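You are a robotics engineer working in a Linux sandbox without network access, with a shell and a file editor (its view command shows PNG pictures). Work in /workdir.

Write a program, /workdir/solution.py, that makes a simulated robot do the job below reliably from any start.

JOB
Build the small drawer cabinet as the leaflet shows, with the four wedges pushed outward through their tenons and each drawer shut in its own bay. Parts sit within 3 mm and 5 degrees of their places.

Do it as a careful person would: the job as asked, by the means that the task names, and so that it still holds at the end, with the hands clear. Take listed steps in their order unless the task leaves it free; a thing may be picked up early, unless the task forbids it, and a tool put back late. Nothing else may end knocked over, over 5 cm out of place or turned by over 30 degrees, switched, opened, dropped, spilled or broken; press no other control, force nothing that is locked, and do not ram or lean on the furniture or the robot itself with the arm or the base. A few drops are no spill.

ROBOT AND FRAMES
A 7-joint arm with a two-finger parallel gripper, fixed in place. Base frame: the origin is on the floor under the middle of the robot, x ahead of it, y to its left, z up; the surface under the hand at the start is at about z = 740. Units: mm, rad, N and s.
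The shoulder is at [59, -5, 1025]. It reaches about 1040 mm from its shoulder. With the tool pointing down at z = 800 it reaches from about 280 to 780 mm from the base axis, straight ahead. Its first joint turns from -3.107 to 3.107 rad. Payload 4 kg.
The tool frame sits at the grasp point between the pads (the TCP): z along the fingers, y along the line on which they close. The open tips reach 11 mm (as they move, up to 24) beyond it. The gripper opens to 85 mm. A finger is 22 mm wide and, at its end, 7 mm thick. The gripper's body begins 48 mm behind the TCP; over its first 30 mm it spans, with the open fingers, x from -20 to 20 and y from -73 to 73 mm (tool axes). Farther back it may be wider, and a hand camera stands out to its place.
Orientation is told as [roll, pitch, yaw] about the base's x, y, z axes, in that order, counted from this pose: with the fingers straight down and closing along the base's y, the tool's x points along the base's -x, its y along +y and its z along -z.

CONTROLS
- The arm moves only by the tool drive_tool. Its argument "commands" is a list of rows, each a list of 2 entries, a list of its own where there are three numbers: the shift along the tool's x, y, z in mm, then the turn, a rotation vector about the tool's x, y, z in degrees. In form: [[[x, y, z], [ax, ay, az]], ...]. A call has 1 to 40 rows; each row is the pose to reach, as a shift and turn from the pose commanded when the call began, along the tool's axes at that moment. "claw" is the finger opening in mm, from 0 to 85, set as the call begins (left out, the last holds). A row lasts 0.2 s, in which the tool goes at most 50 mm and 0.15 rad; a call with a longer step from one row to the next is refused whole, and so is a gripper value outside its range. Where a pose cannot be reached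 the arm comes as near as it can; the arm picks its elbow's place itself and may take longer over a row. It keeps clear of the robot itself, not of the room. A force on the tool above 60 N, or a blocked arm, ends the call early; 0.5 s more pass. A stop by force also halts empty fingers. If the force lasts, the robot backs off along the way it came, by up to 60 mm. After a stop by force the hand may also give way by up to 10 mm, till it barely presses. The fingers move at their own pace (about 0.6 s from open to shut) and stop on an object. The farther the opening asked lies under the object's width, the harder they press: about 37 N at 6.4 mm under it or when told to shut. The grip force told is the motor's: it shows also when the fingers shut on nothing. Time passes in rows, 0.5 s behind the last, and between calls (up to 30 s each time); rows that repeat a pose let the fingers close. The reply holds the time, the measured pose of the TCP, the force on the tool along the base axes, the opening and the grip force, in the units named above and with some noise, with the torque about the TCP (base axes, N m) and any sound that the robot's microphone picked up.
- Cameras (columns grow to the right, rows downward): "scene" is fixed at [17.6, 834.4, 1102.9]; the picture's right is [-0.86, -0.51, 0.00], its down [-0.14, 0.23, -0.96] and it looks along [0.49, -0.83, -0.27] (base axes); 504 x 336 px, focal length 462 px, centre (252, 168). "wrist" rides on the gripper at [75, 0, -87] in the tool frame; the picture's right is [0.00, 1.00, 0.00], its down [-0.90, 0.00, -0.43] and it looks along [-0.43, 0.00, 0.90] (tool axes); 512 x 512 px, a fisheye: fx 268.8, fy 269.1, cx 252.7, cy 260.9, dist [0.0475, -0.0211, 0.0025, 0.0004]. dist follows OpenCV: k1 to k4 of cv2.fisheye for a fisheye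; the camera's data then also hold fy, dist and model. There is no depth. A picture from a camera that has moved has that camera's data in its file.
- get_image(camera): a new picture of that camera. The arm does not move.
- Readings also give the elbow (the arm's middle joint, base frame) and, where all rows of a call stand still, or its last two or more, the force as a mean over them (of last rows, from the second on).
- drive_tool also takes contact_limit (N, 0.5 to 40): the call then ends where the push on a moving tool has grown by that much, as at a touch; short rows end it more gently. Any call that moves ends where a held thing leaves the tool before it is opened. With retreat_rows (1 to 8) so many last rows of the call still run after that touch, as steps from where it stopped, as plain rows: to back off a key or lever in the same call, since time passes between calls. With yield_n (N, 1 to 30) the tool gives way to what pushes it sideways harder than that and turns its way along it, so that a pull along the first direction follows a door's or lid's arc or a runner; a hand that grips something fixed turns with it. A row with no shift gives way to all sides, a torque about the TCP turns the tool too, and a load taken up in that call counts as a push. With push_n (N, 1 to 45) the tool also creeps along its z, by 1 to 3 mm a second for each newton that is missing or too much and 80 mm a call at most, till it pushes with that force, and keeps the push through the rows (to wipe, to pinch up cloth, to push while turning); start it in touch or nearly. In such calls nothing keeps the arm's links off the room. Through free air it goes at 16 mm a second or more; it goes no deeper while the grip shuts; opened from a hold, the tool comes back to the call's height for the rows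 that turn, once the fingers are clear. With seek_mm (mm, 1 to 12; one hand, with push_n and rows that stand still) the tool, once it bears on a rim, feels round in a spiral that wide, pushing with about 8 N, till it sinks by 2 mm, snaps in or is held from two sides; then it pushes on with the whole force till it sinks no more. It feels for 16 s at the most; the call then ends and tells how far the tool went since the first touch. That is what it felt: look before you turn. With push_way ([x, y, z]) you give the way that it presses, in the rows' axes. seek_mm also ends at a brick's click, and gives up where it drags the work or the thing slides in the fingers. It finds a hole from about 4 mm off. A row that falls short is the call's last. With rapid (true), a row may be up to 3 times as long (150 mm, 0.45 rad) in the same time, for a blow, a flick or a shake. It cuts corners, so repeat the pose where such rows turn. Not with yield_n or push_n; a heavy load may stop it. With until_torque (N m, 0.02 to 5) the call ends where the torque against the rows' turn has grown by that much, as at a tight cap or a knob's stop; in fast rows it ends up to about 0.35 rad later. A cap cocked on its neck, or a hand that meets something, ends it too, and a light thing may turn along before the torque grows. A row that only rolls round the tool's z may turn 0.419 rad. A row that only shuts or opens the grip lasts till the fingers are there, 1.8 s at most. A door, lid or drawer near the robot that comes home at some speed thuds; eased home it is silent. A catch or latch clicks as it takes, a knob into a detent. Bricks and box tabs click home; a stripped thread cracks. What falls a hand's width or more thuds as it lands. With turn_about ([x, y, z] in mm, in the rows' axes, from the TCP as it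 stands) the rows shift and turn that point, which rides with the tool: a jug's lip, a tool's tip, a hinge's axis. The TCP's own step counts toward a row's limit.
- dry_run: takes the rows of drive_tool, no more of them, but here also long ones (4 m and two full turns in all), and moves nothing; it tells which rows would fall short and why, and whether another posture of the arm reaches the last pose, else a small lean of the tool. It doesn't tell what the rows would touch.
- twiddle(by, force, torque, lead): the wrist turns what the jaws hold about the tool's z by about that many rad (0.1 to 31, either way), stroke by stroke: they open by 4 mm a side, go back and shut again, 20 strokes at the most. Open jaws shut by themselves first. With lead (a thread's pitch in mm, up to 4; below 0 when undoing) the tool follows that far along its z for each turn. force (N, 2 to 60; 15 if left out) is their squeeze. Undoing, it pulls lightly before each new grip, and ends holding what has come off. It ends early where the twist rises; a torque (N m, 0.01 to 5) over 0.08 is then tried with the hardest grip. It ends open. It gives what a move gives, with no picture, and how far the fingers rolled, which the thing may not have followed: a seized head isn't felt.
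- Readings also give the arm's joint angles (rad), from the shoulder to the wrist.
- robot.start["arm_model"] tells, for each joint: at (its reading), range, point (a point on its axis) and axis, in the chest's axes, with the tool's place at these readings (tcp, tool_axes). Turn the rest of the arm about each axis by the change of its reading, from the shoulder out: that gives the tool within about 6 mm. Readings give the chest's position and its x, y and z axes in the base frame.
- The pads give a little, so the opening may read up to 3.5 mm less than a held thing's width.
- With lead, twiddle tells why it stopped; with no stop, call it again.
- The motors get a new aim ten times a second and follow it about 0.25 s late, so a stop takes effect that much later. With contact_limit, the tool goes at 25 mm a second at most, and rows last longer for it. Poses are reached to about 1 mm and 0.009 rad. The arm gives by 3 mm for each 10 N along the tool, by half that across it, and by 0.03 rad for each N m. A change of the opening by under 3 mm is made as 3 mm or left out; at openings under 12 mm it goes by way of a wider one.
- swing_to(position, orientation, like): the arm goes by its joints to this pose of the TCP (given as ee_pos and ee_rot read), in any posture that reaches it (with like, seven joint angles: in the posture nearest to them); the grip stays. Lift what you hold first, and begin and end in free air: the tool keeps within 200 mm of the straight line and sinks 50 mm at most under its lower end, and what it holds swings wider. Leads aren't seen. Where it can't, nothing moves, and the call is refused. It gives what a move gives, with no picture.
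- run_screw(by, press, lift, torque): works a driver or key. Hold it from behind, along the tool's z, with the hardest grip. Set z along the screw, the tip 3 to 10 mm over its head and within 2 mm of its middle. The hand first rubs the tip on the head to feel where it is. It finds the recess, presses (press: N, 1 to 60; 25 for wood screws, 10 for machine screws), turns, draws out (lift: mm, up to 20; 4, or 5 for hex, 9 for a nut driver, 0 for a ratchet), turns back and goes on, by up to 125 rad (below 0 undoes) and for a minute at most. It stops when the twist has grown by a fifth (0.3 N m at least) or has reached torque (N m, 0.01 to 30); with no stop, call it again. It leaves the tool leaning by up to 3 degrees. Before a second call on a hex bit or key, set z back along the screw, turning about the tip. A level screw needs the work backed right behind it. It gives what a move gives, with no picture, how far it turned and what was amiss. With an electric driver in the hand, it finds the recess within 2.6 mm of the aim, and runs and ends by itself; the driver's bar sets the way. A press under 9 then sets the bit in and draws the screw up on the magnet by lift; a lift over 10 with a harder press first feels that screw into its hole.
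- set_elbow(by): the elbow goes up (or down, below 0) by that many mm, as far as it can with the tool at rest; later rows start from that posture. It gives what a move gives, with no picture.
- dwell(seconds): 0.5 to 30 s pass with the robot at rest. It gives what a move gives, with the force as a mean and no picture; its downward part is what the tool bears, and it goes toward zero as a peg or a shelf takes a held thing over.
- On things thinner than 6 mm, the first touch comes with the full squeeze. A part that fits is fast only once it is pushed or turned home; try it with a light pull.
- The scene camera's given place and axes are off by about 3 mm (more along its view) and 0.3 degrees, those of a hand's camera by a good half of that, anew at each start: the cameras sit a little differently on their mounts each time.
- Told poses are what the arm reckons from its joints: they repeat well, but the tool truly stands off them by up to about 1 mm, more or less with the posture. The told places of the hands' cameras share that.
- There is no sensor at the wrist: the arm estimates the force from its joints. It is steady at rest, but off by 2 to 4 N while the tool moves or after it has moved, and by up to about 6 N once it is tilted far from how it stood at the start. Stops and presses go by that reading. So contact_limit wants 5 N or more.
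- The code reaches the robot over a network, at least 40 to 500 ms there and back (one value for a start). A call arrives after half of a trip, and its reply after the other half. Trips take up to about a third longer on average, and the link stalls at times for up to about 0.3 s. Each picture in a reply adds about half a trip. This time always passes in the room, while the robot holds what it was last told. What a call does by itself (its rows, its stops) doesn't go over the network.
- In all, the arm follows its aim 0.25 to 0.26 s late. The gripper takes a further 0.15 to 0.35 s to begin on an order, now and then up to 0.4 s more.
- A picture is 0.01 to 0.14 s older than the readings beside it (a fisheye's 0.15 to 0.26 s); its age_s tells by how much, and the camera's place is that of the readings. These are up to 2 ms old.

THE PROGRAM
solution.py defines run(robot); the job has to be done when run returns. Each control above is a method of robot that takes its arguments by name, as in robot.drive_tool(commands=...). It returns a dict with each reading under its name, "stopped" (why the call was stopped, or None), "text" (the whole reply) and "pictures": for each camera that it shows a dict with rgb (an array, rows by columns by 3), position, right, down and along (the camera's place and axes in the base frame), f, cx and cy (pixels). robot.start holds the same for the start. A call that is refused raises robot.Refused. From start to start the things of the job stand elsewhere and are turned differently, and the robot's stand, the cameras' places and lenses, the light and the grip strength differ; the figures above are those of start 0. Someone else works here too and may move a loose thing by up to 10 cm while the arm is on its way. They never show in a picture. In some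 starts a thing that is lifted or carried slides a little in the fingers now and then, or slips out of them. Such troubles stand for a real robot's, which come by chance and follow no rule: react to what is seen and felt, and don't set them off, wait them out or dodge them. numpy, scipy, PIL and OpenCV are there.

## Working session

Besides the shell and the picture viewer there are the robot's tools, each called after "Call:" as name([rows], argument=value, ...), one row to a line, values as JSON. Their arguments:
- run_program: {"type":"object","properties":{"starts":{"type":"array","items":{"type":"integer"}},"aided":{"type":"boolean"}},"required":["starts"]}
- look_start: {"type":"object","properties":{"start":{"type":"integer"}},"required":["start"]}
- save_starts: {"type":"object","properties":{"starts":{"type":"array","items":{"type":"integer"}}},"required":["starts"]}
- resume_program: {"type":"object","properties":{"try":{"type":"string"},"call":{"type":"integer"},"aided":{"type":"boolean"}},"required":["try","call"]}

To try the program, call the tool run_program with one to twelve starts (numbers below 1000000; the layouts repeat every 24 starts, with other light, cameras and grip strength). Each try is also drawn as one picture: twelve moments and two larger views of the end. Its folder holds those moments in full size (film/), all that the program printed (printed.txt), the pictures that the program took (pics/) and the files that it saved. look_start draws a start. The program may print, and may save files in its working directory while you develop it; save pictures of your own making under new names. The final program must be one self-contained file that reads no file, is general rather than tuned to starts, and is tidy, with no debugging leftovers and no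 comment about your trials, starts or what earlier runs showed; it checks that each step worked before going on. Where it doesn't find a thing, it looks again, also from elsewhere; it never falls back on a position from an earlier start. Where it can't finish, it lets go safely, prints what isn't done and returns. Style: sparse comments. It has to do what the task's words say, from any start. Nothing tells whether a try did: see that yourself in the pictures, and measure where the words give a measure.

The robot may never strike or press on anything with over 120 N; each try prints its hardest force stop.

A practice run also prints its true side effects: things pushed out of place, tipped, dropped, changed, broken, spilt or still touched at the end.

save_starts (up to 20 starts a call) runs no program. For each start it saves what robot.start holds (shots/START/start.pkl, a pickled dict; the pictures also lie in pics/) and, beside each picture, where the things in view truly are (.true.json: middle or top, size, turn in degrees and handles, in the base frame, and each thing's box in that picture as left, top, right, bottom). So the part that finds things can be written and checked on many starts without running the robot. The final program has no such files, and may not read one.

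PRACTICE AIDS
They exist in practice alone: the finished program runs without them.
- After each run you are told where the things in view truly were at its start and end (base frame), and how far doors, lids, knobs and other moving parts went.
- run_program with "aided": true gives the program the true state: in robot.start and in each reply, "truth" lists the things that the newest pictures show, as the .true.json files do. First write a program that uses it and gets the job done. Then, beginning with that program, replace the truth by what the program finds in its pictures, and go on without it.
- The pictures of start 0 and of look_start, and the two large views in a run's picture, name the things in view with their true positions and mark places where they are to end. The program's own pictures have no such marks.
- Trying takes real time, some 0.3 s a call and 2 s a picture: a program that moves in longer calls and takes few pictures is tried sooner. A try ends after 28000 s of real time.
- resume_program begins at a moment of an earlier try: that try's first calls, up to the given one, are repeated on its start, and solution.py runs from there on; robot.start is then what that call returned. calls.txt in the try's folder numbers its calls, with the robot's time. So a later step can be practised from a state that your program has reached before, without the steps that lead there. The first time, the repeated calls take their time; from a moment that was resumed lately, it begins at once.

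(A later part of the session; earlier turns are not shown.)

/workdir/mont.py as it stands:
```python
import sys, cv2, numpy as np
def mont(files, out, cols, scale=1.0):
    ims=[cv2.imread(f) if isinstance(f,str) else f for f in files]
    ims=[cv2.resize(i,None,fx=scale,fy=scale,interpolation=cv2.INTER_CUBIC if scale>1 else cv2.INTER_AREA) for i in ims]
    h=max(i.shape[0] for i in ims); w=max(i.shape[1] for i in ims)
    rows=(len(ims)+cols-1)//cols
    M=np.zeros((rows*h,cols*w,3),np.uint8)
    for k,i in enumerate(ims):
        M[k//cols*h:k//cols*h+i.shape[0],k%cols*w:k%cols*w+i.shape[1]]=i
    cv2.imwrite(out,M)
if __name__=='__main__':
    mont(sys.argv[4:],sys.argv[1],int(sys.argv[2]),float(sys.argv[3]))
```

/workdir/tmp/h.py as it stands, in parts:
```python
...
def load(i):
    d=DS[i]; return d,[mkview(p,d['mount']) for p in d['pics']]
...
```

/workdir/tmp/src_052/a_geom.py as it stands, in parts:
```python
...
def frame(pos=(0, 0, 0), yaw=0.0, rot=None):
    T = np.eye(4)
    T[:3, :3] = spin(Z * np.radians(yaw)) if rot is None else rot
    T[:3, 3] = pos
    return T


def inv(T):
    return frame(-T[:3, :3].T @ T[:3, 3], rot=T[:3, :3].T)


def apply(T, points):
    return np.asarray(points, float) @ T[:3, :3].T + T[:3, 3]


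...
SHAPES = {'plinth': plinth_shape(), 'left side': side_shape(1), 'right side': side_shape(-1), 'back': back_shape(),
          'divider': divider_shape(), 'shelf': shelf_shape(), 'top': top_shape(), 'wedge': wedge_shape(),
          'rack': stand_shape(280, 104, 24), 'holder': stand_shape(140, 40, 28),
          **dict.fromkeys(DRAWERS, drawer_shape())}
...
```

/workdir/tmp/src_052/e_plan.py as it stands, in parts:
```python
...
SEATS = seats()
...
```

Call:
run_program(starts=[80,81,82,83,84,85,86,87,88,89,90,91])

```text
start 80: the program ran to its end; ended at 1003 s after 473 calls; force stops 0; side effects: none; picture: runs/052_start80/film.png
truly, at the start (base frame, mm): cabinet plinth middle [568.0, 248.0, 752.0], turned -47.0 degrees; left cabinet side middle [312.0, 570.0, 850.0], turned -45.0 degrees; right cabinet side middle [348.0, 535.0, 850.0], turned -45.0 degrees; white back panel middle [655.0, 330.0, 822.0], turned -45.0 degrees; brown divider middle [385.0, 498.0, 775.0], turned -45.0 degrees; brown divider middle [416.0, 467.0, 775.0], turned -45.0 degrees; brown divider middle [447.0, 436.0, 775.0], turned -45.0 degrees; brown divider middle [478.0, 405.0, 775.0], turned -45.0 degrees; lipped shelf middle [693.0, -12.0, 751.0], turned -49.0 degrees; lipped shelf middle [775.0, 62.0, 751.0], turned -41.0 degrees; crested top board middle [886.0, 170.0, 769.0], turned -62.0 degrees; dark wedge middle [423.0, 253.0, 748.0], turned -149.0 degrees; dark wedge middle [621.0, -47.0, 748.0], turned 115.0 degrees; dark wedge middle [541.0, 139.0, 748.0], turned 99.0 degrees; dark wedge middle [498.0, 93.0, 748.0], turned -53.0 degrees; blue drawer middle [169.0, 549.0, 760.0], turned -114.0 degrees
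truly, at the end (base frame, mm): cabinet plinth middle [587.0, 231.0, 752.0], turned -25.0 degrees; left cabinet side middle [492.0, 276.0, 850.0], turned -25.0 degrees; right cabinet side middle [683.0, 187.0, 851.0], turned -25.0 degrees; brown divider middle [587.0, 230.0, 891.0], turned -25.0 degrees; brown divider middle [587.0, 230.0, 836.0], turned -25.0 degrees; lipped shelf middle [585.0, 227.0, 873.0], turned -25.0 degrees; lipped shelf middle [585.0, 227.0, 818.0], turned -25.0 degrees; crested top board middle [587.0, 232.0, 945.0], turned -25.0 degrees; dark wedge middle [672.0, 170.0, 936.0], turned -25.0 degrees; dark wedge middle [504.0, 293.0, 936.0], turned 155.0 degrees; dark wedge middle [486.0, 257.0, 936.0], turned 155.0 degrees; dark wedge middle [688.0, 206.0, 936.0], turned -25.0 degrees; blue drawer middle [519.0, 250.0, 784.0], turned -25.0 degrees; red drawer middle [582.0, 221.0, 784.0], turned -25.0 degrees; yellow drawer middle [645.0, 191.0, 784.0], turned -25.0 degrees

start 81: the program ran to its end; ended at 1196 s after 545 calls; force stops 0; side effects: none; picture: runs/052_start81/film.png
truly, at the start (base frame, mm): cabinet plinth middle [506.0, 314.0, 752.0], turned -44.0 degrees; left cabinet side middle [242.0, 641.0, 850.0], turned -45.0 degrees; right cabinet side middle [277.0, 605.0, 850.0], turned -45.0 degrees; white back panel middle [585.0, 401.0, 822.0], turned -45.0 degrees; brown divider middle [314.0, 569.0, 775.0], turned -45.0 degrees; brown divider middle [345.0, 537.0, 775.0], turned -45.0 degrees; brown divider middle [376.0, 506.0, 775.0], turned -45.0 degrees; brown divider middle [407.0, 475.0, 775.0], turned -45.0 degrees; lipped shelf middle [626.0, 35.0, 751.0], turned -34.0 degrees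; lipped shelf middle [714.0, 130.0, 751.0], turned -40.0 degrees; crested top board middle [776.0, 244.0, 769.0], turned -46.0 degrees; dark wedge middle [171.0, 523.0, 748.0], turned -133.0 degrees; dark wedge middle [480.0, 189.0, 748.0], turned 85.0 degrees; dark wedge middle [203.0, 430.0, 748.0], turned 81.0 degrees; dark wedge middle [420.0, 269.0, 748.0], turned 100.0 degrees; blue drawer middle [405.0, 692.0, 760.0], turned 4.0 degrees
truly, at the end (base frame, mm): cabinet plinth middle [507.0, 314.0, 752.0], turned -35.0 degrees; left cabinet side middle [421.0, 375.0, 850.0], turned -35.0 degrees; right cabinet side middle [594.0, 254.0, 850.0], turned -35.0 degrees; brown divider middle [506.0, 312.0, 891.0], turned -35.0 degrees; brown divider middle [506.0, 313.0, 836.0], turned -35.0 degrees; lipped shelf middle [504.0, 309.0, 872.0], turned -35.0 degrees; lipped shelf middle [504.0, 309.0, 817.0], turned -36.0 degrees; crested top board middle [507.0, 314.0, 945.0], turned -35.0 degrees; dark wedge middle [580.0, 239.0, 936.0], turned -35.0 degrees; dark wedge middle [602.0, 272.0, 936.0], turned -35.0 degrees; dark wedge middle [436.0, 388.0, 936.0], turned 145.0 degrees; dark wedge middle [412.0, 356.0, 936.0], turned 145.0 degrees; blue drawer middle [443.0, 344.0, 784.0], turned -35.0 degrees; red drawer middle [501.0, 304.0, 784.0], turned -35.0 degrees; yellow drawer middle [556.0, 264.0, 784.0], turned -35.0 degrees

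start 82: the program ran to its end; ended at 1122 s after 529 calls; force stops 0; side effects: none; picture: runs/052_start82/film.png
truly, at the start (base frame, mm): cabinet plinth middle [601.0, 216.0, 752.0], turned -42.0 degrees; left cabinet side middle [348.0, 535.0, 850.0], turned -45.0 degrees; right cabinet side middle [383.0, 499.0, 850.0], turned -45.0 degrees; white back panel middle [691.0, 295.0, 822.0], turned -45.0 degrees; brown divider middle [420.0, 463.0, 775.0], turned -45.0 degrees; brown divider middle [451.0, 431.0, 775.0], turned -45.0 degrees; brown divider middle [482.0, 400.0, 775.0], turned -45.0 degrees; brown divider middle [513.0, 369.0, 775.0], turned -45.0 degrees; lipped shelf middle [730.0, -60.0, 751.0], turned -45.0 degrees; lipped shelf middle [802.0, 3.0, 751.0], turned -46.0 degrees; crested top board middle [945.0, 45.0, 769.0], turned -48.0 degrees; dark wedge middle [540.0, 130.0, 748.0], turned 165.0 degrees; dark wedge middle [549.0, 45.0, 748.0], turned -36.0 degrees; dark wedge middle [773.0, 144.0, 748.0], turned -41.0 degrees; dark wedge middle [441.0, 164.0, 748.0], turned 56.0 degrees; blue drawer middle [221.0, 450.0, 760.0], turned -34.0 degrees
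truly, at the end (base frame, mm): cabinet plinth middle [601.0, 216.0, 752.0], turned -42.0 degrees; left cabinet side middle [523.0, 287.0, 851.0], turned -42.0 degrees; right cabinet side middle [679.0, 146.0, 850.0], turned -42.0 degrees; brown divider middle [599.0, 215.0, 891.0], turned -42.0 degrees; brown divider middle [599.0, 215.0, 836.0], turned 138.0 degrees; lipped shelf middle [597.0, 211.0, 873.0], turned -42.0 degrees; lipped shelf middle [597.0, 212.0, 818.0], turned -42.0 degrees; crested top board middle [601.0, 216.0, 945.0], turned -42.0 degrees; dark wedge middle [690.0, 163.0, 936.0], turned -42.0 degrees; dark wedge middle [541.0, 297.0, 936.0], turned 138.0 degrees; dark wedge middle [663.0, 133.0, 936.0], turned -42.0 degrees; dark wedge middle [511.0, 270.0, 936.0], turned 138.0 degrees; blue drawer middle [541.0, 253.0, 784.0], turned -42.0 degrees; red drawer middle [593.0, 208.0, 784.0], turned -42.0 degrees; yellow drawer middle [644.0, 162.0, 784.0], turned -42.0 degrees

start 83: the program ran to its end; ended at 1204 s after 503 calls; force stops 0; side effects: none; picture: runs/052_start83/film.png
truly, at the start (base frame, mm): cabinet plinth middle [571.0, 267.0, 752.0], turned -46.0 degrees; left cabinet side middle [312.0, 570.0, 850.0], turned -45.0 degrees; right cabinet side middle [348.0, 535.0, 850.0], turned -45.0 degrees; white back panel middle [655.0, 330.0, 822.0], turned -45.0 degrees; brown divider middle [385.0, 498.0, 775.0], turned -45.0 degrees; brown divider middle [416.0, 467.0, 775.0], turned -45.0 degrees; brown divider middle [447.0, 436.0, 775.0], turned -45.0 degrees; brown divider middle [478.0, 405.0, 775.0], turned -45.0 degrees; lipped shelf middle [701.0, -39.0, 751.0], turned -37.0 degrees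; lipped shelf middle [782.0, 59.0, 751.0], turned -46.0 degrees; crested top board middle [935.0, 105.0, 769.0], turned 137.0 degrees; dark wedge middle [329.0, 404.0, 748.0], turned -156.0 degrees; dark wedge middle [611.0, 85.0, 748.0], turned -175.0 degrees; dark wedge middle [498.0, 186.0, 748.0], turned 47.0 degrees; blue drawer middle [185.0, 510.0, 760.0], turned -38.0 degrees; red drawer middle [564.0, 524.0, 760.0], turned -24.0 degrees
truly, at the end (base frame, mm): cabinet plinth middle [589.0, 249.0, 752.0], turned -35.0 degrees; left cabinet side middle [503.0, 310.0, 850.0], turned -35.0 degrees; right cabinet side middle [676.0, 189.0, 850.0], turned -35.0 degrees; brown divider middle [588.0, 248.0, 891.0], turned -35.0 degrees; brown divider middle [588.0, 248.0, 836.0], turned -35.0 degrees; lipped shelf middle [586.0, 245.0, 872.0], turned -35.0 degrees; lipped shelf middle [586.0, 245.0, 817.0], turned -35.0 degrees; crested top board middle [590.0, 250.0, 945.0], turned 145.0 degrees; dark wedge middle [517.0, 325.0, 936.0], turned 145.0 degrees; dark wedge middle [685.0, 207.0, 936.0], turned -35.0 degrees; dark wedge middle [494.0, 292.0, 936.0], turned 145.0 degrees; dark wedge middle [662.0, 174.0, 936.0], turned -35.0 degrees; blue drawer middle [526.0, 279.0, 784.0], turned -35.0 degrees; red drawer middle [583.0, 239.0, 784.0], turned -35.0 degrees; yellow drawer middle [639.0, 199.0, 784.0], turned -35.0 degrees

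start 84: the program ran to its end; ended at 1402 s after 572 calls; force stops 0; side effects: none; picture: runs/052_start84/film.png
truly, at the start (base frame, mm): cabinet plinth middle [488.0, 223.0, 752.0], turned -42.0 degrees; left cabinet side middle [242.0, 570.0, 850.0], turned -45.0 degrees; right cabinet side middle [277.0, 535.0, 850.0], turned -45.0 degrees; white back panel middle [585.0, 330.0, 822.0], turned -45.0 degrees; brown divider middle [314.0, 498.0, 775.0], turned -45.0 degrees; brown divider middle [345.0, 467.0, 775.0], turned -45.0 degrees; brown divider middle [376.0, 436.0, 775.0], turned -45.0 degrees; brown divider middle [407.0, 404.0, 775.0], turned -45.0 degrees; lipped shelf middle [635.0, -46.0, 751.0], turned -52.0 degrees; lipped shelf middle [732.0, 29.0, 751.0], turned -42.0 degrees; crested top board middle [775.0, 167.0, 769.0], turned -48.0 degrees; dark wedge middle [574.0, 590.0, 748.0], turned 169.0 degrees; dark wedge middle [424.0, 148.0, 748.0], turned -59.0 degrees; dark wedge middle [511.0, 56.0, 748.0], turned -140.0 degrees; dark wedge middle [646.0, 412.0, 748.0], turned -13.0 degrees; blue drawer middle [286.0, 713.0, 760.0], turned 147.0 degrees
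truly, at the end (base frame, mm): cabinet plinth middle [490.0, 233.0, 752.0], turned -13.0 degrees; left cabinet side middle [388.0, 257.0, 850.0], turned -13.0 degrees; right cabinet side middle [593.0, 210.0, 850.0], turned -13.0 degrees; white back panel middle [498.0, 270.0, 840.0], turned -13.0 degrees; lipped shelf middle [489.0, 229.0, 817.0], turned -13.0 degrees; lipped shelf middle [489.0, 228.0, 872.0], turned -13.0 degrees; crested top board middle [490.0, 234.0, 945.0], turned 167.0 degrees; dark wedge middle [386.0, 237.0, 936.0], turned 168.0 degrees; dark wedge middle [593.0, 230.0, 936.0], turned -13.0 degrees; dark wedge middle [397.0, 275.0, 936.0], turned 168.0 degrees; dark wedge middle [583.0, 192.0, 936.0], turned -14.0 degrees; blue drawer middle [420.0, 237.0, 784.0], turned -13.0 degrees; red drawer middle [487.0, 222.0, 784.0], turned -13.0 degrees; yellow drawer middle [554.0, 206.0, 784.0], turned -13.0 degrees

start 85: the program ran to its end; ended at 1054 s after 491 calls; force stops 0; side effects: none; picture: runs/052_start85/film.png
truly, at the start (base frame, mm): cabinet plinth middle [518.0, 311.0, 752.0], turned -51.0 degrees; left cabinet side middle [242.0, 641.0, 850.0], turned -45.0 degrees; right cabinet side middle [277.0, 605.0, 850.0], turned -45.0 degrees; white back panel middle [585.0, 401.0, 822.0], turned -45.0 degrees; brown divider middle [314.0, 569.0, 775.0], turned -45.0 degrees; brown divider middle [345.0, 537.0, 775.0], turned -45.0 degrees; brown divider middle [376.0, 506.0, 775.0], turned -45.0 degrees; brown divider middle [407.0, 475.0, 775.0], turned -45.0 degrees; lipped shelf middle [634.0, 45.0, 751.0], turned -43.0 degrees; lipped shelf middle [701.0, 123.0, 751.0], turned -45.0 degrees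; crested top board middle [802.0, 186.0, 769.0], turned -47.0 degrees; dark wedge middle [339.0, 340.0, 748.0], turned -95.0 degrees; dark wedge middle [287.0, 373.0, 748.0], turned 104.0 degrees; blue drawer middle [251.0, 452.0, 760.0], turned 135.0 degrees; red drawer middle [101.0, 631.0, 760.0], turned 126.0 degrees; yellow drawer middle [585.0, 531.0, 760.0], turned 179.0 degrees
truly, at the end (base frame, mm): cabinet plinth middle [518.0, 311.0, 752.0], turned -25.0 degrees; left cabinet side middle [423.0, 355.0, 850.0], turned -24.0 degrees; right cabinet side middle [614.0, 267.0, 851.0], turned -25.0 degrees; lipped shelf middle [517.0, 306.0, 873.0], turned -25.0 degrees; lipped shelf middle [517.0, 306.0, 818.0], turned -24.0 degrees; crested top board middle [518.0, 311.0, 945.0], turned -24.0 degrees; dark wedge middle [603.0, 250.0, 936.0], turned -25.0 degrees; dark wedge middle [433.0, 372.0, 936.0], turned 156.0 degrees; dark wedge middle [418.0, 335.0, 936.0], turned 156.0 degrees; dark wedge middle [620.0, 286.0, 936.0], turned -25.0 degrees; blue drawer middle [451.0, 329.0, 784.0], turned -25.0 degrees; red drawer middle [514.0, 300.0, 784.0], turned -25.0 degrees; yellow drawer middle [577.0, 271.0, 784.0], turned -25.0 degrees
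truly, parts that move: brown fittings box inner wall turns from 90 (shut) to 0 (open) degrees: -0 at the start, -0 to -0 on the way, -0 at the end

start 86: the program ran to its end; ended at 1248 s after 515 calls; force stops 0; side effects: none; picture: runs/052_start86/film.png
truly, at the start (base frame, mm): cabinet plinth middle [565.0, 257.0, 752.0], turned -47.0 degrees; left cabinet side middle [312.0, 570.0, 850.0], turned -45.0 degrees; right cabinet side middle [348.0, 535.0, 850.0], turned -45.0 degrees; white back panel middle [655.0, 330.0, 822.0], turned -45.0 degrees; brown divider middle [385.0, 498.0, 775.0], turned -45.0 degrees; brown divider middle [416.0, 467.0, 775.0], turned -45.0 degrees; brown divider middle [447.0, 436.0, 775.0], turned -45.0 degrees; brown divider middle [478.0, 405.0, 775.0], turned -45.0 degrees; lipped shelf middle [714.0, -28.0, 751.0], turned -44.0 degrees; lipped shelf middle [808.0, 18.0, 751.0], turned -46.0 degrees; crested top board middle [886.0, 115.0, 769.0], turned -42.0 degrees; dark wedge middle [407.0, 238.0, 748.0], turned -168.0 degrees; dark wedge middle [274.0, 366.0, 748.0], turned 157.0 degrees; dark wedge middle [521.0, 100.0, 748.0], turned -120.0 degrees; dark wedge middle [677.0, 142.0, 748.0], turned -123.0 degrees; blue drawer middle [184.0, 511.0, 760.0], turned 124.0 degrees
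truly, at the end (base frame, mm): cabinet plinth middle [584.0, 240.0, 752.0], turned -25.0 degrees; left cabinet side middle [489.0, 285.0, 851.0], turned -25.0 degrees; right cabinet side middle [679.0, 196.0, 850.0], turned -25.0 degrees; lipped shelf middle [582.0, 235.0, 818.0], turned -25.0 degrees; lipped shelf middle [582.0, 235.0, 873.0], turned -25.0 degrees; crested top board middle [584.0, 240.0, 945.0], turned -25.0 degrees; dark wedge middle [484.0, 265.0, 936.0], turned 155.0 degrees; dark wedge middle [669.0, 179.0, 936.0], turned -25.0 degrees; dark wedge middle [500.0, 301.0, 936.0], turned 155.0 degrees; dark wedge middle [684.0, 216.0, 936.0], turned -25.0 degrees; blue drawer middle [516.0, 259.0, 784.0], turned -25.0 degrees; red drawer middle [578.0, 228.0, 784.0], turned -25.0 degrees; yellow drawer middle [641.0, 199.0, 784.0], turned -25.0 degrees

start 87: the program ran to its end; ended at 1155 s after 513 calls; force stops 0; side effects: none; picture: runs/052_start87/film.png
truly, at the start (base frame, mm): cabinet plinth middle [553.0, 136.0, 752.0], turned -42.0 degrees; left cabinet side middle [277.0, 464.0, 850.0], turned -45.0 degrees; right cabinet side middle [313.0, 429.0, 850.0], turned -45.0 degrees; white back panel middle [620.0, 224.0, 822.0], turned -45.0 degrees; brown divider middle [349.0, 392.0, 775.0], turned -45.0 degrees; brown divider middle [380.0, 361.0, 775.0], turned -45.0 degrees; brown divider middle [412.0, 330.0, 775.0], turned -45.0 degrees; brown divider middle [443.0, 298.0, 775.0], turned -45.0 degrees; lipped shelf middle [690.0, -187.0, 751.0], turned 140.0 degrees; lipped shelf middle [758.0, -80.0, 751.0], turned -45.0 degrees; crested top board middle [872.0, 40.0, 769.0], turned -52.0 degrees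; dark wedge middle [279.0, 363.0, 748.0], turned 136.0 degrees; dark wedge middle [477.0, 79.0, 748.0], turned -51.0 degrees; dark wedge middle [366.0, 99.0, 748.0], turned 174.0 degrees; dark wedge middle [551.0, -42.0, 748.0], turned -70.0 degrees; blue drawer middle [650.0, 332.0, 760.0], turned 78.0 degrees
truly, at the end (base frame, mm): cabinet plinth middle [553.0, 138.0, 752.0], turned -42.0 degrees; left cabinet side middle [475.0, 209.0, 850.0], turned -42.0 degrees; right cabinet side middle [631.0, 68.0, 850.0], turned -42.0 degrees; lipped shelf middle [549.0, 134.0, 872.0], turned -42.0 degrees; lipped shelf middle [549.0, 135.0, 817.0], turned -42.0 degrees; crested top board middle [553.0, 138.0, 945.0], turned -42.0 degrees; dark wedge middle [463.0, 192.0, 936.0], turned 138.0 degrees; dark wedge middle [616.0, 55.0, 936.0], turned -42.0 degrees; dark wedge middle [490.0, 222.0, 936.0], turned 138.0 degrees; dark wedge middle [642.0, 85.0, 936.0], turned -42.0 degrees; blue drawer middle [493.0, 175.0, 784.0], turned -42.0 degrees; red drawer middle [545.0, 130.0, 784.0], turned -42.0 degrees; yellow drawer middle [596.0, 83.0, 784.0], turned -42.0 degrees

start 88: the program ran to its end; ended at 1088 s after 511 calls; force stops 0; side effects: none; picture: runs/052_start88/film.png
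truly, at the start (base frame, mm): cabinet plinth middle [582.0, 258.0, 752.0], turned -47.0 degrees; left cabinet side middle [348.0, 605.0, 850.0], turned -45.0 degrees; right cabinet side middle [383.0, 570.0, 850.0], turned -45.0 degrees; white back panel middle [691.0, 366.0, 822.0], turned -45.0 degrees; brown divider middle [420.0, 533.0, 775.0], turned -45.0 degrees; brown divider middle [451.0, 502.0, 775.0], turned -45.0 degrees; brown divider middle [482.0, 471.0, 775.0], turned -45.0 degrees; brown divider middle [513.0, 440.0, 775.0], turned -45.0 degrees; lipped shelf middle [705.0, 10.0, 751.0], turned 124.0 degrees; lipped shelf middle [783.0, 104.0, 751.0], turned -45.0 degrees; crested top board middle [928.0, 173.0, 769.0], turned -57.0 degrees; dark wedge middle [594.0, 397.0, 748.0], turned -85.0 degrees; dark wedge middle [378.0, 331.0, 748.0], turned 131.0 degrees; dark wedge middle [425.0, 250.0, 748.0], turned -60.0 degrees; dark wedge middle [430.0, 368.0, 748.0], turned -152.0 degrees; blue drawer middle [240.0, 537.0, 760.0], turned 58.0 degrees
truly, at the end (base frame, mm): cabinet plinth middle [583.0, 258.0, 752.0], turned -15.0 degrees; left cabinet side middle [482.0, 285.0, 850.0], turned -15.0 degrees; right cabinet side middle [685.0, 232.0, 851.0], turned -15.0 degrees; lipped shelf middle [582.0, 253.0, 873.0], turned -15.0 degrees; lipped shelf middle [582.0, 254.0, 818.0], turned -15.0 degrees; crested top board middle [583.0, 259.0, 945.0], turned -15.0 degrees; dark wedge middle [688.0, 252.0, 936.0], turned -15.0 degrees; dark wedge middle [676.0, 213.0, 936.0], turned -15.0 degrees; dark wedge middle [479.0, 265.0, 936.0], turned 165.0 degrees; dark wedge middle [490.0, 304.0, 936.0], turned 165.0 degrees; blue drawer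 middle [513.0, 264.0, 784.0], turned -15.0 degrees; red drawer middle [580.0, 247.0, 784.0], turned -15.0 degrees; yellow drawer middle [646.0, 229.0, 784.0], turned -15.0 degrees

start 89: the program ran to its end; ended at 1465 s after 611 calls; force stops 0; side effects: none; picture: runs/052_start89/film.png
truly, at the start (base frame, mm): cabinet plinth middle [533.0, 254.0, 752.0], turned -43.0 degrees; left cabinet side middle [277.0, 605.0, 850.0], turned -45.0 degrees; right cabinet side middle [313.0, 570.0, 850.0], turned -45.0 degrees; white back panel middle [620.0, 366.0, 822.0], turned -45.0 degrees; brown divider middle [349.0, 533.0, 775.0], turned -45.0 degrees; brown divider middle [380.0, 502.0, 775.0], turned -45.0 degrees; brown divider middle [412.0, 471.0, 775.0], turned -45.0 degrees; brown divider middle [443.0, 440.0, 775.0], turned -45.0 degrees; lipped shelf middle [640.0, 8.0, 751.0], turned -49.0 degrees; lipped shelf middle [755.0, 62.0, 751.0], turned -37.0 degrees; crested top board middle [828.0, 207.0, 769.0], turned -38.0 degrees; dark wedge middle [358.0, 277.0, 748.0], turned 43.0 degrees; dark wedge middle [344.0, 348.0, 748.0], turned -150.0 degrees; dark wedge middle [647.0, 444.0, 748.0], turned 122.0 degrees; dark wedge middle [405.0, 210.0, 748.0], turned 122.0 degrees; blue drawer middle [206.0, 636.0, 760.0], turned -3.0 degrees
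truly, at the end (base frame, mm): cabinet plinth middle [555.0, 276.0, 752.0], turned -24.0 degrees; left cabinet side middle [459.0, 320.0, 850.0], turned -24.0 degrees; right cabinet side middle [651.0, 234.0, 850.0], turned -24.0 degrees; lipped shelf middle [553.0, 272.0, 817.0], turned -24.0 degrees; lipped shelf middle [553.0, 272.0, 872.0], turned -24.0 degrees; crested top board middle [555.0, 276.0, 945.0], turned -24.0 degrees; dark wedge middle [470.0, 337.0, 936.0], turned 156.0 degrees; dark wedge middle [641.0, 216.0, 936.0], turned -24.0 degrees; dark wedge middle [453.0, 300.0, 936.0], turned 156.0 degrees; dark wedge middle [656.0, 253.0, 936.0], turned -24.0 degrees; blue drawer middle [486.0, 294.0, 784.0], turned -24.0 degrees; red drawer middle [550.0, 266.0, 784.0], turned -24.0 degrees; yellow drawer middle [613.0, 237.0, 784.0], turned -24.0 degrees

start 90: the program ran to its end; ended at 1604 s after 672 calls; force stops 0; side effects: none; picture: runs/052_start90/film.png
truly, at the start (base frame, mm): cabinet plinth middle [629.0, 155.0, 752.0], turned -44.0 degrees; left cabinet side middle [348.0, 464.0, 850.0], turned -45.0 degrees; right cabinet side middle [383.0, 429.0, 850.0], turned -45.0 degrees; white back panel middle [691.0, 224.0, 822.0], turned -45.0 degrees; brown divider middle [420.0, 392.0, 775.0], turned -45.0 degrees; brown divider middle [451.0, 361.0, 775.0], turned -45.0 degrees; brown divider middle [482.0, 330.0, 775.0], turned -45.0 degrees; brown divider middle [513.0, 298.0, 775.0], turned -45.0 degrees; lipped shelf middle [740.0, -124.0, 751.0], turned -45.0 degrees; lipped shelf middle [841.0, -72.0, 751.0], turned -43.0 degrees; crested top board middle [912.0, 68.0, 769.0], turned -44.0 degrees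; dark wedge middle [732.0, 289.0, 748.0], turned -161.0 degrees; dark wedge middle [387.0, 229.0, 748.0], turned 66.0 degrees; dark wedge middle [464.0, 99.0, 748.0], turned 92.0 degrees; blue drawer middle [266.0, 325.0, 760.0], turned -22.0 degrees; red drawer middle [225.0, 464.0, 760.0], turned -6.0 degrees
truly, at the end (base frame, mm): cabinet plinth middle [629.0, 155.0, 752.0], turned -44.0 degrees; left cabinet side middle [555.0, 229.0, 850.0], turned -44.0 degrees; right cabinet side middle [705.0, 81.0, 850.0], turned -44.0 degrees; brown divider middle [629.0, 154.0, 891.0], turned -44.0 degrees; brown divider middle [628.0, 154.0, 836.0], turned -45.0 degrees; lipped shelf middle [625.0, 151.0, 817.0], turned -45.0 degrees; lipped shelf middle [626.0, 151.0, 872.0], turned -45.0 degrees; crested top board middle [630.0, 155.0, 945.0], turned -44.0 degrees; dark wedge middle [543.0, 213.0, 936.0], turned 136.0 degrees; dark wedge middle [571.0, 241.0, 936.0], turned 136.0 degrees; dark wedge middle [689.0, 70.0, 936.0], turned -45.0 degrees; dark wedge middle [717.0, 98.0, 936.0], turned -45.0 degrees; blue drawer middle [572.0, 196.0, 784.0], turned -44.0 degrees; red drawer middle [621.0, 147.0, 784.0], turned -44.0 degrees; yellow drawer middle [670.0, 98.0, 784.0], turned -44.0 degrees

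start 91: the program ran to its end; ended at 1309 s after 530 calls; force stops 0; side effects: none; picture: runs/052_start91/film.png
truly, at the start (base frame, mm): cabinet plinth middle [568.0, 342.0, 752.0], turned -31.0 degrees; left cabinet side middle [312.0, 641.0, 850.0], turned -45.0 degrees; right cabinet side middle [348.0, 605.0, 850.0], turned -45.0 degrees; white back panel middle [655.0, 401.0, 822.0], turned -45.0 degrees; brown divider middle [385.0, 569.0, 775.0], turned -45.0 degrees; brown divider middle [416.0, 537.0, 775.0], turned -45.0 degrees; brown divider middle [447.0, 506.0, 775.0], turned -45.0 degrees; brown divider middle [478.0, 475.0, 775.0], turned -45.0 degrees; lipped shelf middle [711.0, 18.0, 751.0], turned -47.0 degrees; lipped shelf middle [782.0, 117.0, 751.0], turned -48.0 degrees; crested top board middle [896.0, 172.0, 769.0], turned -44.0 degrees; dark wedge middle [400.0, 321.0, 748.0], turned 91.0 degrees; dark wedge middle [467.0, 262.0, 748.0], turned -27.0 degrees; dark wedge middle [512.0, 216.0, 748.0], turned 4.0 degrees; dark wedge middle [548.0, 163.0, 748.0], turned -65.0 degrees; blue drawer middle [728.0, 606.0, 760.0], turned 111.0 degrees
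truly, at the end (base frame, mm): cabinet plinth middle [590.0, 294.0, 752.0], turned -24.0 degrees; left cabinet side middle [494.0, 338.0, 850.0], turned -24.0 degrees; right cabinet side middle [686.0, 251.0, 850.0], turned -24.0 degrees; brown divider middle [589.0, 292.0, 836.0], turned -24.0 degrees; lipped shelf middle [588.0, 289.0, 872.0], turned -24.0 degrees; lipped shelf middle [587.0, 290.0, 817.0], turned -24.0 degrees; crested top board middle [590.0, 295.0, 945.0], turned -24.0 degrees; dark wedge middle [505.0, 355.0, 936.0], turned 156.0 degrees; dark wedge middle [488.0, 319.0, 936.0], turned 156.0 degrees; dark wedge middle [674.0, 235.0, 936.0], turned -25.0 degrees; dark wedge middle [691.0, 271.0, 936.0], turned -24.0 degrees; blue drawer middle [522.0, 312.0, 784.0], turned -24.0 degrees; red drawer middle [585.0, 283.0, 784.0], turned -24.0 degrees; yellow drawer middle [648.0, 255.0, 784.0], turned -24.0 degrees
```

```bash
cd /workdir; cmp solution.py tmp/final_052.py && echo same; for s in 80 81 82 83 84 85 86 87 88 89 90 91; do d=runs/052_start$s; echo "$s printed=[$(cat $d/printed.txt | tr '\n' ' ' | cut -c1-200)] $(cmp -s $d/solution.py solution.py && echo samefile) calls=$(wc -l < $d/calls.txt)"; done; ls runs/052_start80 runs/052_start80/film; tail -3 runs/052_start80/calls.txt; awk '{print $4}' runs/052_start*/calls.txt | sort | uniq -c; grep -h -v -E "^[0-9]+ [0-9.]+ s [a-z_]+$" runs/052_start*/calls.txt | head
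```

```text
same
80 printed=[] samefile calls=473
81 printed=[] samefile calls=545
82 printed=[] samefile calls=529
83 printed=[] samefile calls=503
84 printed=[] samefile calls=572
85 printed=[] samefile calls=491
86 printed=[] samefile calls=515
87 printed=[] samefile calls=513
88 printed=[] samefile calls=511
89 printed=[] samefile calls=611
90 printed=[] samefile calls=672
91 printed=[] samefile calls=530
runs/052_start80:
calls.txt
film
film.png
pics
printed.txt
solution.py

runs/052_start80/film:
00_0s.png
01_47s.png
02_78s.png
03_125s.png
04_161s.png
05_234s.png
06_293s.png
07_419s.png
08_526s.png
09_725s.png
10_862s.png
11_1003s.png
471 994.3 s get_image
472 997.5 s drive_tool
473 1002.9 s swing_to
   4101 drive_tool
   2039 get_image
    287 set_elbow
     38 swing_to
```

```bash
cd /workdir && cat > tmp/ends052.py <<'E'
from dev import *
# plinth, left, right, shelves, top, wedges, drawers, dividers, back: x, y, z, turn (copied from the run's reply)
E={
80:dict(p=(587,231,-25),o=[('left side',492,276,850,-25),('right side',683,187,851,-25),('divider',587,230,891,-25),('divider',587,230,836,-25),('shelf',585,227,873,-25),('shelf',585,227,818,-25),('top',587,232,945,-25),('wedge',672,170,936,-25),('wedge',504,293,936,155),('wedge',486,257,936,155),('wedge',688,206,936,-25),('blue drawer',519,250,784,-25),('red drawer',582,221,784,-25),('yellow drawer',645,191,784,-25)]),
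81:dict(p=(507,314,-35),o=[('left side',421,375,850,-35),('right side',594,254,850,-35),('divider',506,312,891,-35),('divider',506,313,836,-35),('shelf',504,309,872,-35),('shelf',504,309,817,-36),('top',507,314,945,-35),('wedge',580,239,936,-35),('wedge',602,272,936,-35),('wedge',436,388,936,145),('wedge',412,356,936,145),('blue drawer',443,344,784,-35),('red drawer',501,304,784,-35),('yellow drawer',556,264,784,-35)]),
82:dict(p=(601,216,-42),o=[('left side',523,287,851,-42),('right side',679,146,850,-42),('divider',599,215,891,-42),('divider',599,215,836,138),('shelf',597,211,873,-42),('shelf',597,212,818,-42),('top',601,216,945,-42),('wedge',690,163,936,-42),('wedge',541,297,936,138),('wedge',663,133,936,-42),('wedge',511,270,936,138),('blue drawer',541,253,784,-42),('red drawer',593,208,784,-42),('yellow drawer',644,162,784,-42)]),
83:dict(p=(589,249,-35),o=[('left side',503,310,850,-35),('right side',676,189,850,-35),('divider',588,248,891,-35),('divider',588,248,836,-35),('shelf',586,245,872,-35),('shelf',586,245,817,-35),('top',590,250,945,145),('wedge',517,325,936,145),('wedge',685,207,936,-35),('wedge',494,292,936,145),('wedge',662,174,936,-35),('blue drawer',526,279,784,-35),('red drawer',583,239,784,-35),('yellow drawer',639,199,784,-35)]),
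84:dict(p=(490,233,-13),o=[('left side',388,257,850,-13),('right side',593,210,850,-13),('back',498,270,840,-13),('shelf',489,229,817,-13),('shelf',489,228,872,-13),('top',490,234,945,167),('wedge',386,237,936,168),('wedge',593,230,936,-13),('wedge',397,275,936,168),('wedge',583,192,936,-14),('blue drawer',420,237,784,-13),('red drawer',487,222,784,-13),('yellow drawer',554,206,784,-13)]),
85:dict(p=(518,311,-25),o=[('left side',423,355,850,-24),('right side',614,267,851,-25),('shelf',517,306,873,-25),('shelf',517,306,818,-24),('top',518,311,945,-24),('wedge',603,250,936,-25),('wedge',433,372,936,156),('wedge',418,335,936,156),('wedge',620,286,936,-25),('blue drawer',451,329,784,-25),('red drawer',514,300,784,-25),('yellow drawer',577,271,784,-25)]),
86:dict(p=(584,240,-25),o=[('left side',489,285,851,-25),('right side',679,196,850,-25),('shelf',582,235,818,-25),('shelf',582,235,873,-25),('top',584,240,945,-25),('wedge',484,265,936,155),('wedge',669,179,936,-25),('wedge',500,301,936,155),('wedge',684,216,936,-25),('blue drawer',516,259,784,-25),('red drawer',578,228,784,-25),('yellow drawer',641,199,784,-25)]),
87:dict(p=(553,138,-42),o=[('left side',475,209,850,-42),('right side',631,68,850,-42),('shelf',549,134,872,-42),('shelf',549,135,817,-42),('top',553,138,945,-42),('wedge',463,192,936,138),('wedge',616,55,936,-42),('wedge',490,222,936,138),('wedge',642,85,936,-42),('blue drawer',493,175,784,-42),('red drawer',545,130,784,-42),('yellow drawer',596,83,784,-42)]),
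88:dict(p=(583,258,-15),o=[('left side',482,285,850,-15),('right side',685,232,851,-15),('shelf',582,253,873,-15),('shelf',582,254,818,-15),('top',583,259,945,-15),('wedge',688,252,936,-15),('wedge',676,213,936,-15),('wedge',479,265,936,165),('wedge',490,304,936,165),('blue drawer',513,264,784,-15),('red drawer',580,247,784,-15),('yellow drawer',646,229,784,-15)]),
89:dict(p=(555,276,-24),o=[('left side',459,320,850,-24),('right side',651,234,850,-24),('shelf',553,272,817,-24),('shelf',553,272,872,-24),('top',555,276,945,-24),('wedge',470,337,936,156),('wedge',641,216,936,-24),('wedge',453,300,936,156),('wedge',656,253,936,-24),('blue drawer',486,294,784,-24),('red drawer',550,266,784,-24),('yellow drawer',613,237,784,-24)]),
90:dict(p=(629,155,-44),o=[('left side',555,229,850,-44),('right side',705,81,850,-44),('divider',629,154,891,-44),('divider',628,154,836,-45),('shelf',625,151,817,-45),('shelf',626,151,872,-45),('top',630,155,945,-44),('wedge',543,213,936,136),('wedge',571,241,936,136),('wedge',689,70,936,-45),('wedge',717,98,936,-45),('blue drawer',572,196,784,-44),('red drawer',621,147,784,-44),('yellow drawer',670,98,784,-44)]),
91:dict(p=(590,294,-24),o=[('left side',494,338,850,-24),('right side',686,251,850,-24),('divider',589,292,836,-24),('shelf',588,289,872,-24),('shelf',587,290,817,-24),('top',590,295,945,-24),('wedge',505,355,936,156),('wedge',488,319,936,156),('wedge',674,235,936,-25),('wedge',691,271,936,-24),('blue drawer',522,312,784,-24),('red drawer',585,283,784,-24),('yellow drawer',648,255,784,-24)])}
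for s,e in E.items():
    P=frame((*e['p'][:2],740),e['p'][2]); rows=[]
    for k,x,y,z,t in e['o']:
        c=apply(inv(P),(x,y,z)); mid=SHAPES[k].middle+(Z if k=='wedge' else 0)
        d=min((c-apply(q.T,mid) for q in SEATS if q.kind==k),key=np.linalg.norm)
        rows.append((np.linalg.norm(d),k,d.round(1),abs((t-e['p'][2]+90)%180-90)))
    rows.sort(key=lambda r:-r[0])
    print(s,'turn<=%d'%max(r[3] for r in rows),[(round(float(r[0]),1),r[1],r[2].tolist()) for r in rows[:3]])
E
./r tmp/ends052.py
```

```text
80 turn<=0 [(2.1, 'wedge', [1.8, 0.6, 0.8]), (1.9, 'wedge', [-1.5, 0.9, 0.8]), (1.8, 'red drawer', [-0.3, 1.8, 0.0])]
81 turn<=1 [(2.0, 'wedge', [1.8, 0.4, 0.8]), (1.6, 'red drawer', [0.8, 1.4, 0.0]), (1.2, 'divider', [-0.2, 1.1, 0.5])]
82 turn<=0 [(2.4, 'wedge', [2.2, 0.0, 0.8]), (2.2, 'wedge', [-2.0, -0.1, 0.8]), (1.9, 'yellow drawer', [-0.9, 1.6, 0.0])]
83 turn<=0 [(2.0, 'wedge', [1.8, 0.4, 0.8]), (2.0, 'wedge', [1.7, 0.7, 0.8]), (2.0, 'wedge', [-1.6, 1.0, 0.8])]
84 turn<=1 [(1.9, 'shelf', [-0.1, 1.9, -0.5]), (1.7, 'wedge', [-1.2, 1.0, 0.8]), (1.7, 'red drawer', [-0.4, 1.6, 0.0])]
85 turn<=1 [(2.2, 'wedge', [2.0, 0.4, 0.8]), (2.2, 'yellow drawer', [1.4, 1.7, 0.0]), (2.1, 'wedge', [1.8, 0.6, 0.8])]
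86 turn<=0 [(2.1, 'wedge', [1.8, 0.6, 0.8]), (1.6, 'blue drawer', [-0.7, 1.5, 0.0]), (1.2, 'wedge', [-0.9, -0.2, 0.8])]
87 turn<=0 [(2.2, 'wedge', [-2.0, 0.3, 0.8]), (2.2, 'wedge', [-2.0, -0.1, 0.8]), (1.8, 'red drawer', [-0.6, 1.7, 0.0])]
88 turn<=0 [(2.5, 'wedge', [2.0, 1.4, 0.8]), (1.9, 'shelf', [0.1, 1.9, 0.5]), (1.6, 'right side', [0.3, 1.3, 1.0])]
89 turn<=0 [(2.1, 'wedge', [-1.9, 0.4, 0.8]), (2.1, 'wedge', [2.0, 0.2, 0.8]), (2.0, 'wedge', [-1.5, 1.2, 0.8])]
90 turn<=1 [(2.9, 'blue drawer', [-0.5, 2.9, 0.0]), (2.4, 'wedge', [-1.2, 2.0, 0.8]), (2.1, 'wedge', [1.9, 0.1, 0.8])]
91 turn<=1 [(2.8, 'wedge', [-2.4, 1.4, 0.8]), (2.0, 'wedge', [-1.5, 1.2, 0.8]), (1.8, 'blue drawer', [-0.4, 1.8, 0.0])]
```

```bash
cd /workdir && ./r - <<'E'
import glob,cv2
from mont import mont
ims=[]
for s in range(80,92):
    fs=sorted(glob.glob(f'runs/052_start{s}/pics/*_wrist.png'))
    im=cv2.imread(fs[-2])[60:400,70:440]
    im=cv2.resize(im,None,fx=1.4,fy=1.4,interpolation=cv2.INTER_CUBIC)
    cv2.putText(im,str(s),(8,28),0,1,(255,255,0),2); ims.append(im)
mont(ims,'tmp/ends052.png',4,1.0)
E
cat shots/100/pics/*scene*.true.json 2>/dev/null | head -c 700; ls shots/100 shots/100/pics start0 start0/pics
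```

```text
{"time_s": 0.0, "things": [{"name": "cabinet plinth", "centre": [614.0, 230.0, 752.0], "size": [250.0, 110.0, 24.0], "yaw": 128.0, "tilt": 0, "foot_top_z": [740.0, 764.0], "box": [230, 168, 342, 224]}, {"name": "left cabinet side", "centre": [383.0, 570.0, 850.0], "size": [12.0, 90.0, 203.0], "yaw": -45.0, "tilt": 0, "foot_top_z": [749.0, 952.0], "box": [87, 143, 130, 255]}, {"name": "right cabinet side", "centre": [419.0, 535.0, 850.0], "size": [12.0, 90.0, 203.0], "yaw": -45.0, "tilt": 0, "foot_top_z": [749.0, 952.0], "box": [114, 136, 154, 244]}, {"name": "white back panel", "centre": [726.0, 330.0, 822.0], "size": [207.0, 6.0, 151.0], "yaw": -45.0, "tilt": 0, "foot_top_z": [746.0, 897.0]shots/100:
pics
start.pkl

shots/100/pics:
000_scene.json
000_scene.png
000_scene.true.json
000_wrist.json
000_wrist.png
000_wrist.true.json

start0:
pics

start0/pics:
000_scene.json
000_scene.png
000_wrist.json
000_wrist.png
```

View /workdir/tmp/ends052.png

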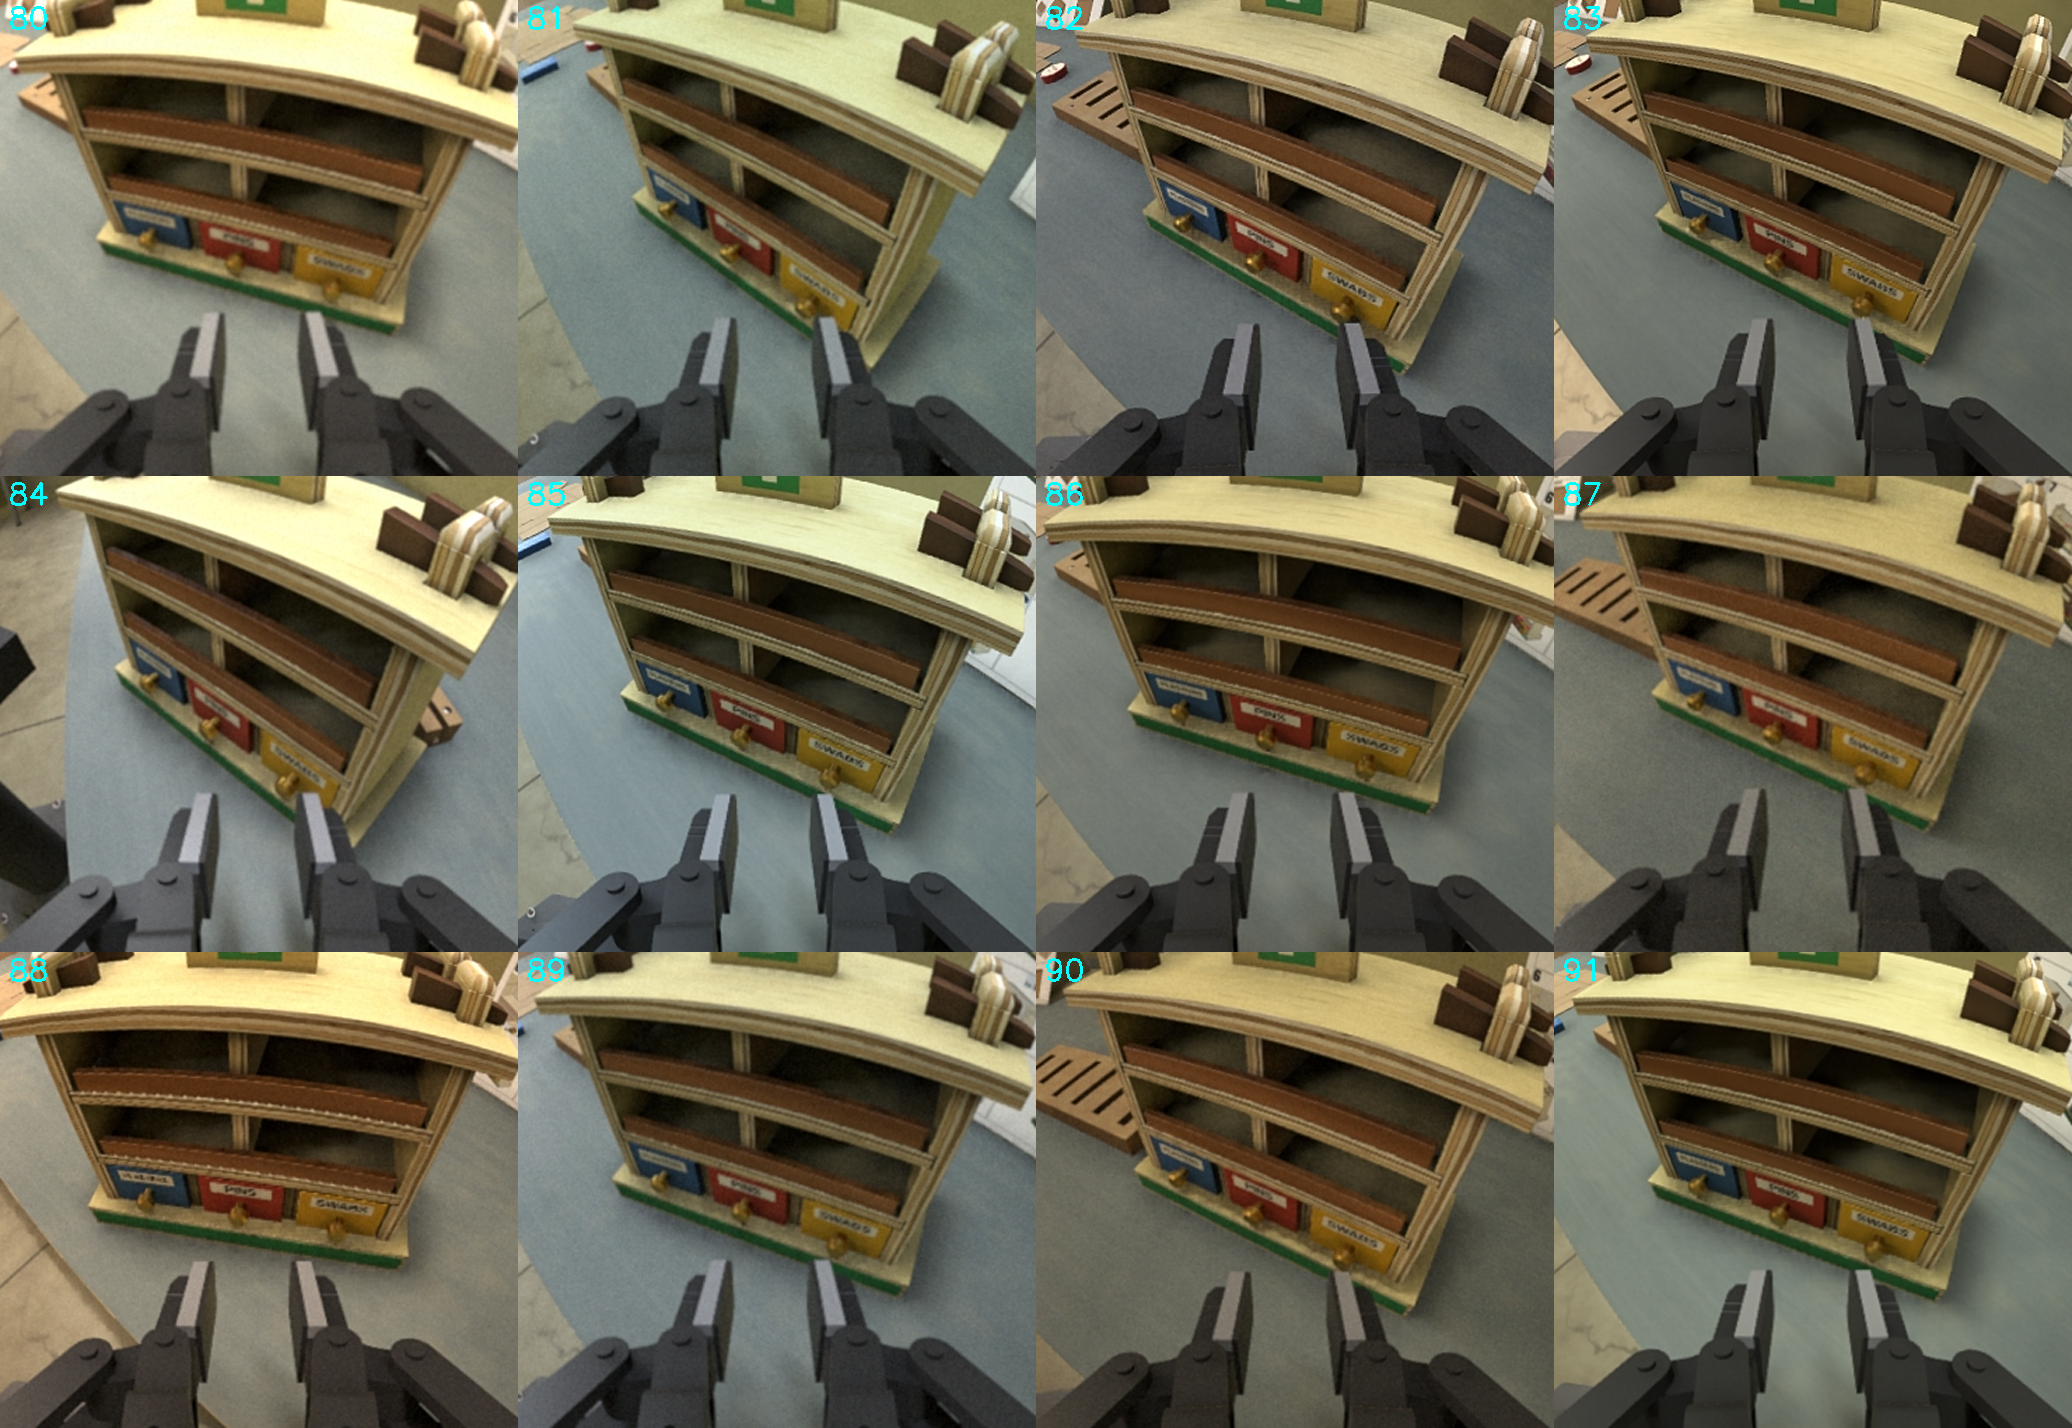

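```bash
cd /workdir && ./r - <<'E'
import glob,json,numpy as np
for s in range(80,92):
    fs=sorted(glob.glob(f'runs/052_start{s}/pics/*_wrist.json'))
    J=[json.load(open(f)) for f in fs]
    if s==80: print(J[3].keys())
    key=[k for k in ('along','looks_along') if k in J[3]][0]
    P=np.array([j['position'] for j in J]); A=np.array([j[key] for j in J])
    runs=[];k=0
    while k<len(J):
        m=k
        while m+1<len(J) and A[m+1]@A[k]>0.9995 and 25<np.linalg.norm(P[m+1]-P[m])<130 and np.linalg.norm(P[m+1]-P[k])>25 and np.linalg.norm(P[m+1]-P[k])<90: m+=1
        if m-k>=3: runs.append((k,fs[k].split('/')[-1][:3]))
        k=m+1
    print(s,len(fs),'searches at',runs)
E
```

```text
dict_keys(['position', 'right', 'down', 'along', 'f', 'cx', 'cy', 'fy', 'dist', 'model', 'age_s'])
80 149 searches at []
81 184 searches at [(39, '131'), (44, '142'), (49, '155'), (58, '177'), (63, '188')]
82 170 searches at [(63, '225'), (68, '236')]
83 158 searches at []
84 174 searches at [(132, '498'), (137, '508')]
85 152 searches at []
86 156 searches at []
87 161 searches at []
88 166 searches at [(108, '384'), (113, '395'), (118, '406')]
89 194 searches at [(23, '080'), (28, '092')]
90 225 searches at [(101, '349'), (106, '359'), (111, '371'), (166, '594'), (171, '604'), (175, '615'), (179, '623'), (184, '633'), (189, '644'), (193, '652'), (197, '660'), (202, '671')]
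91 162 searches at []
```

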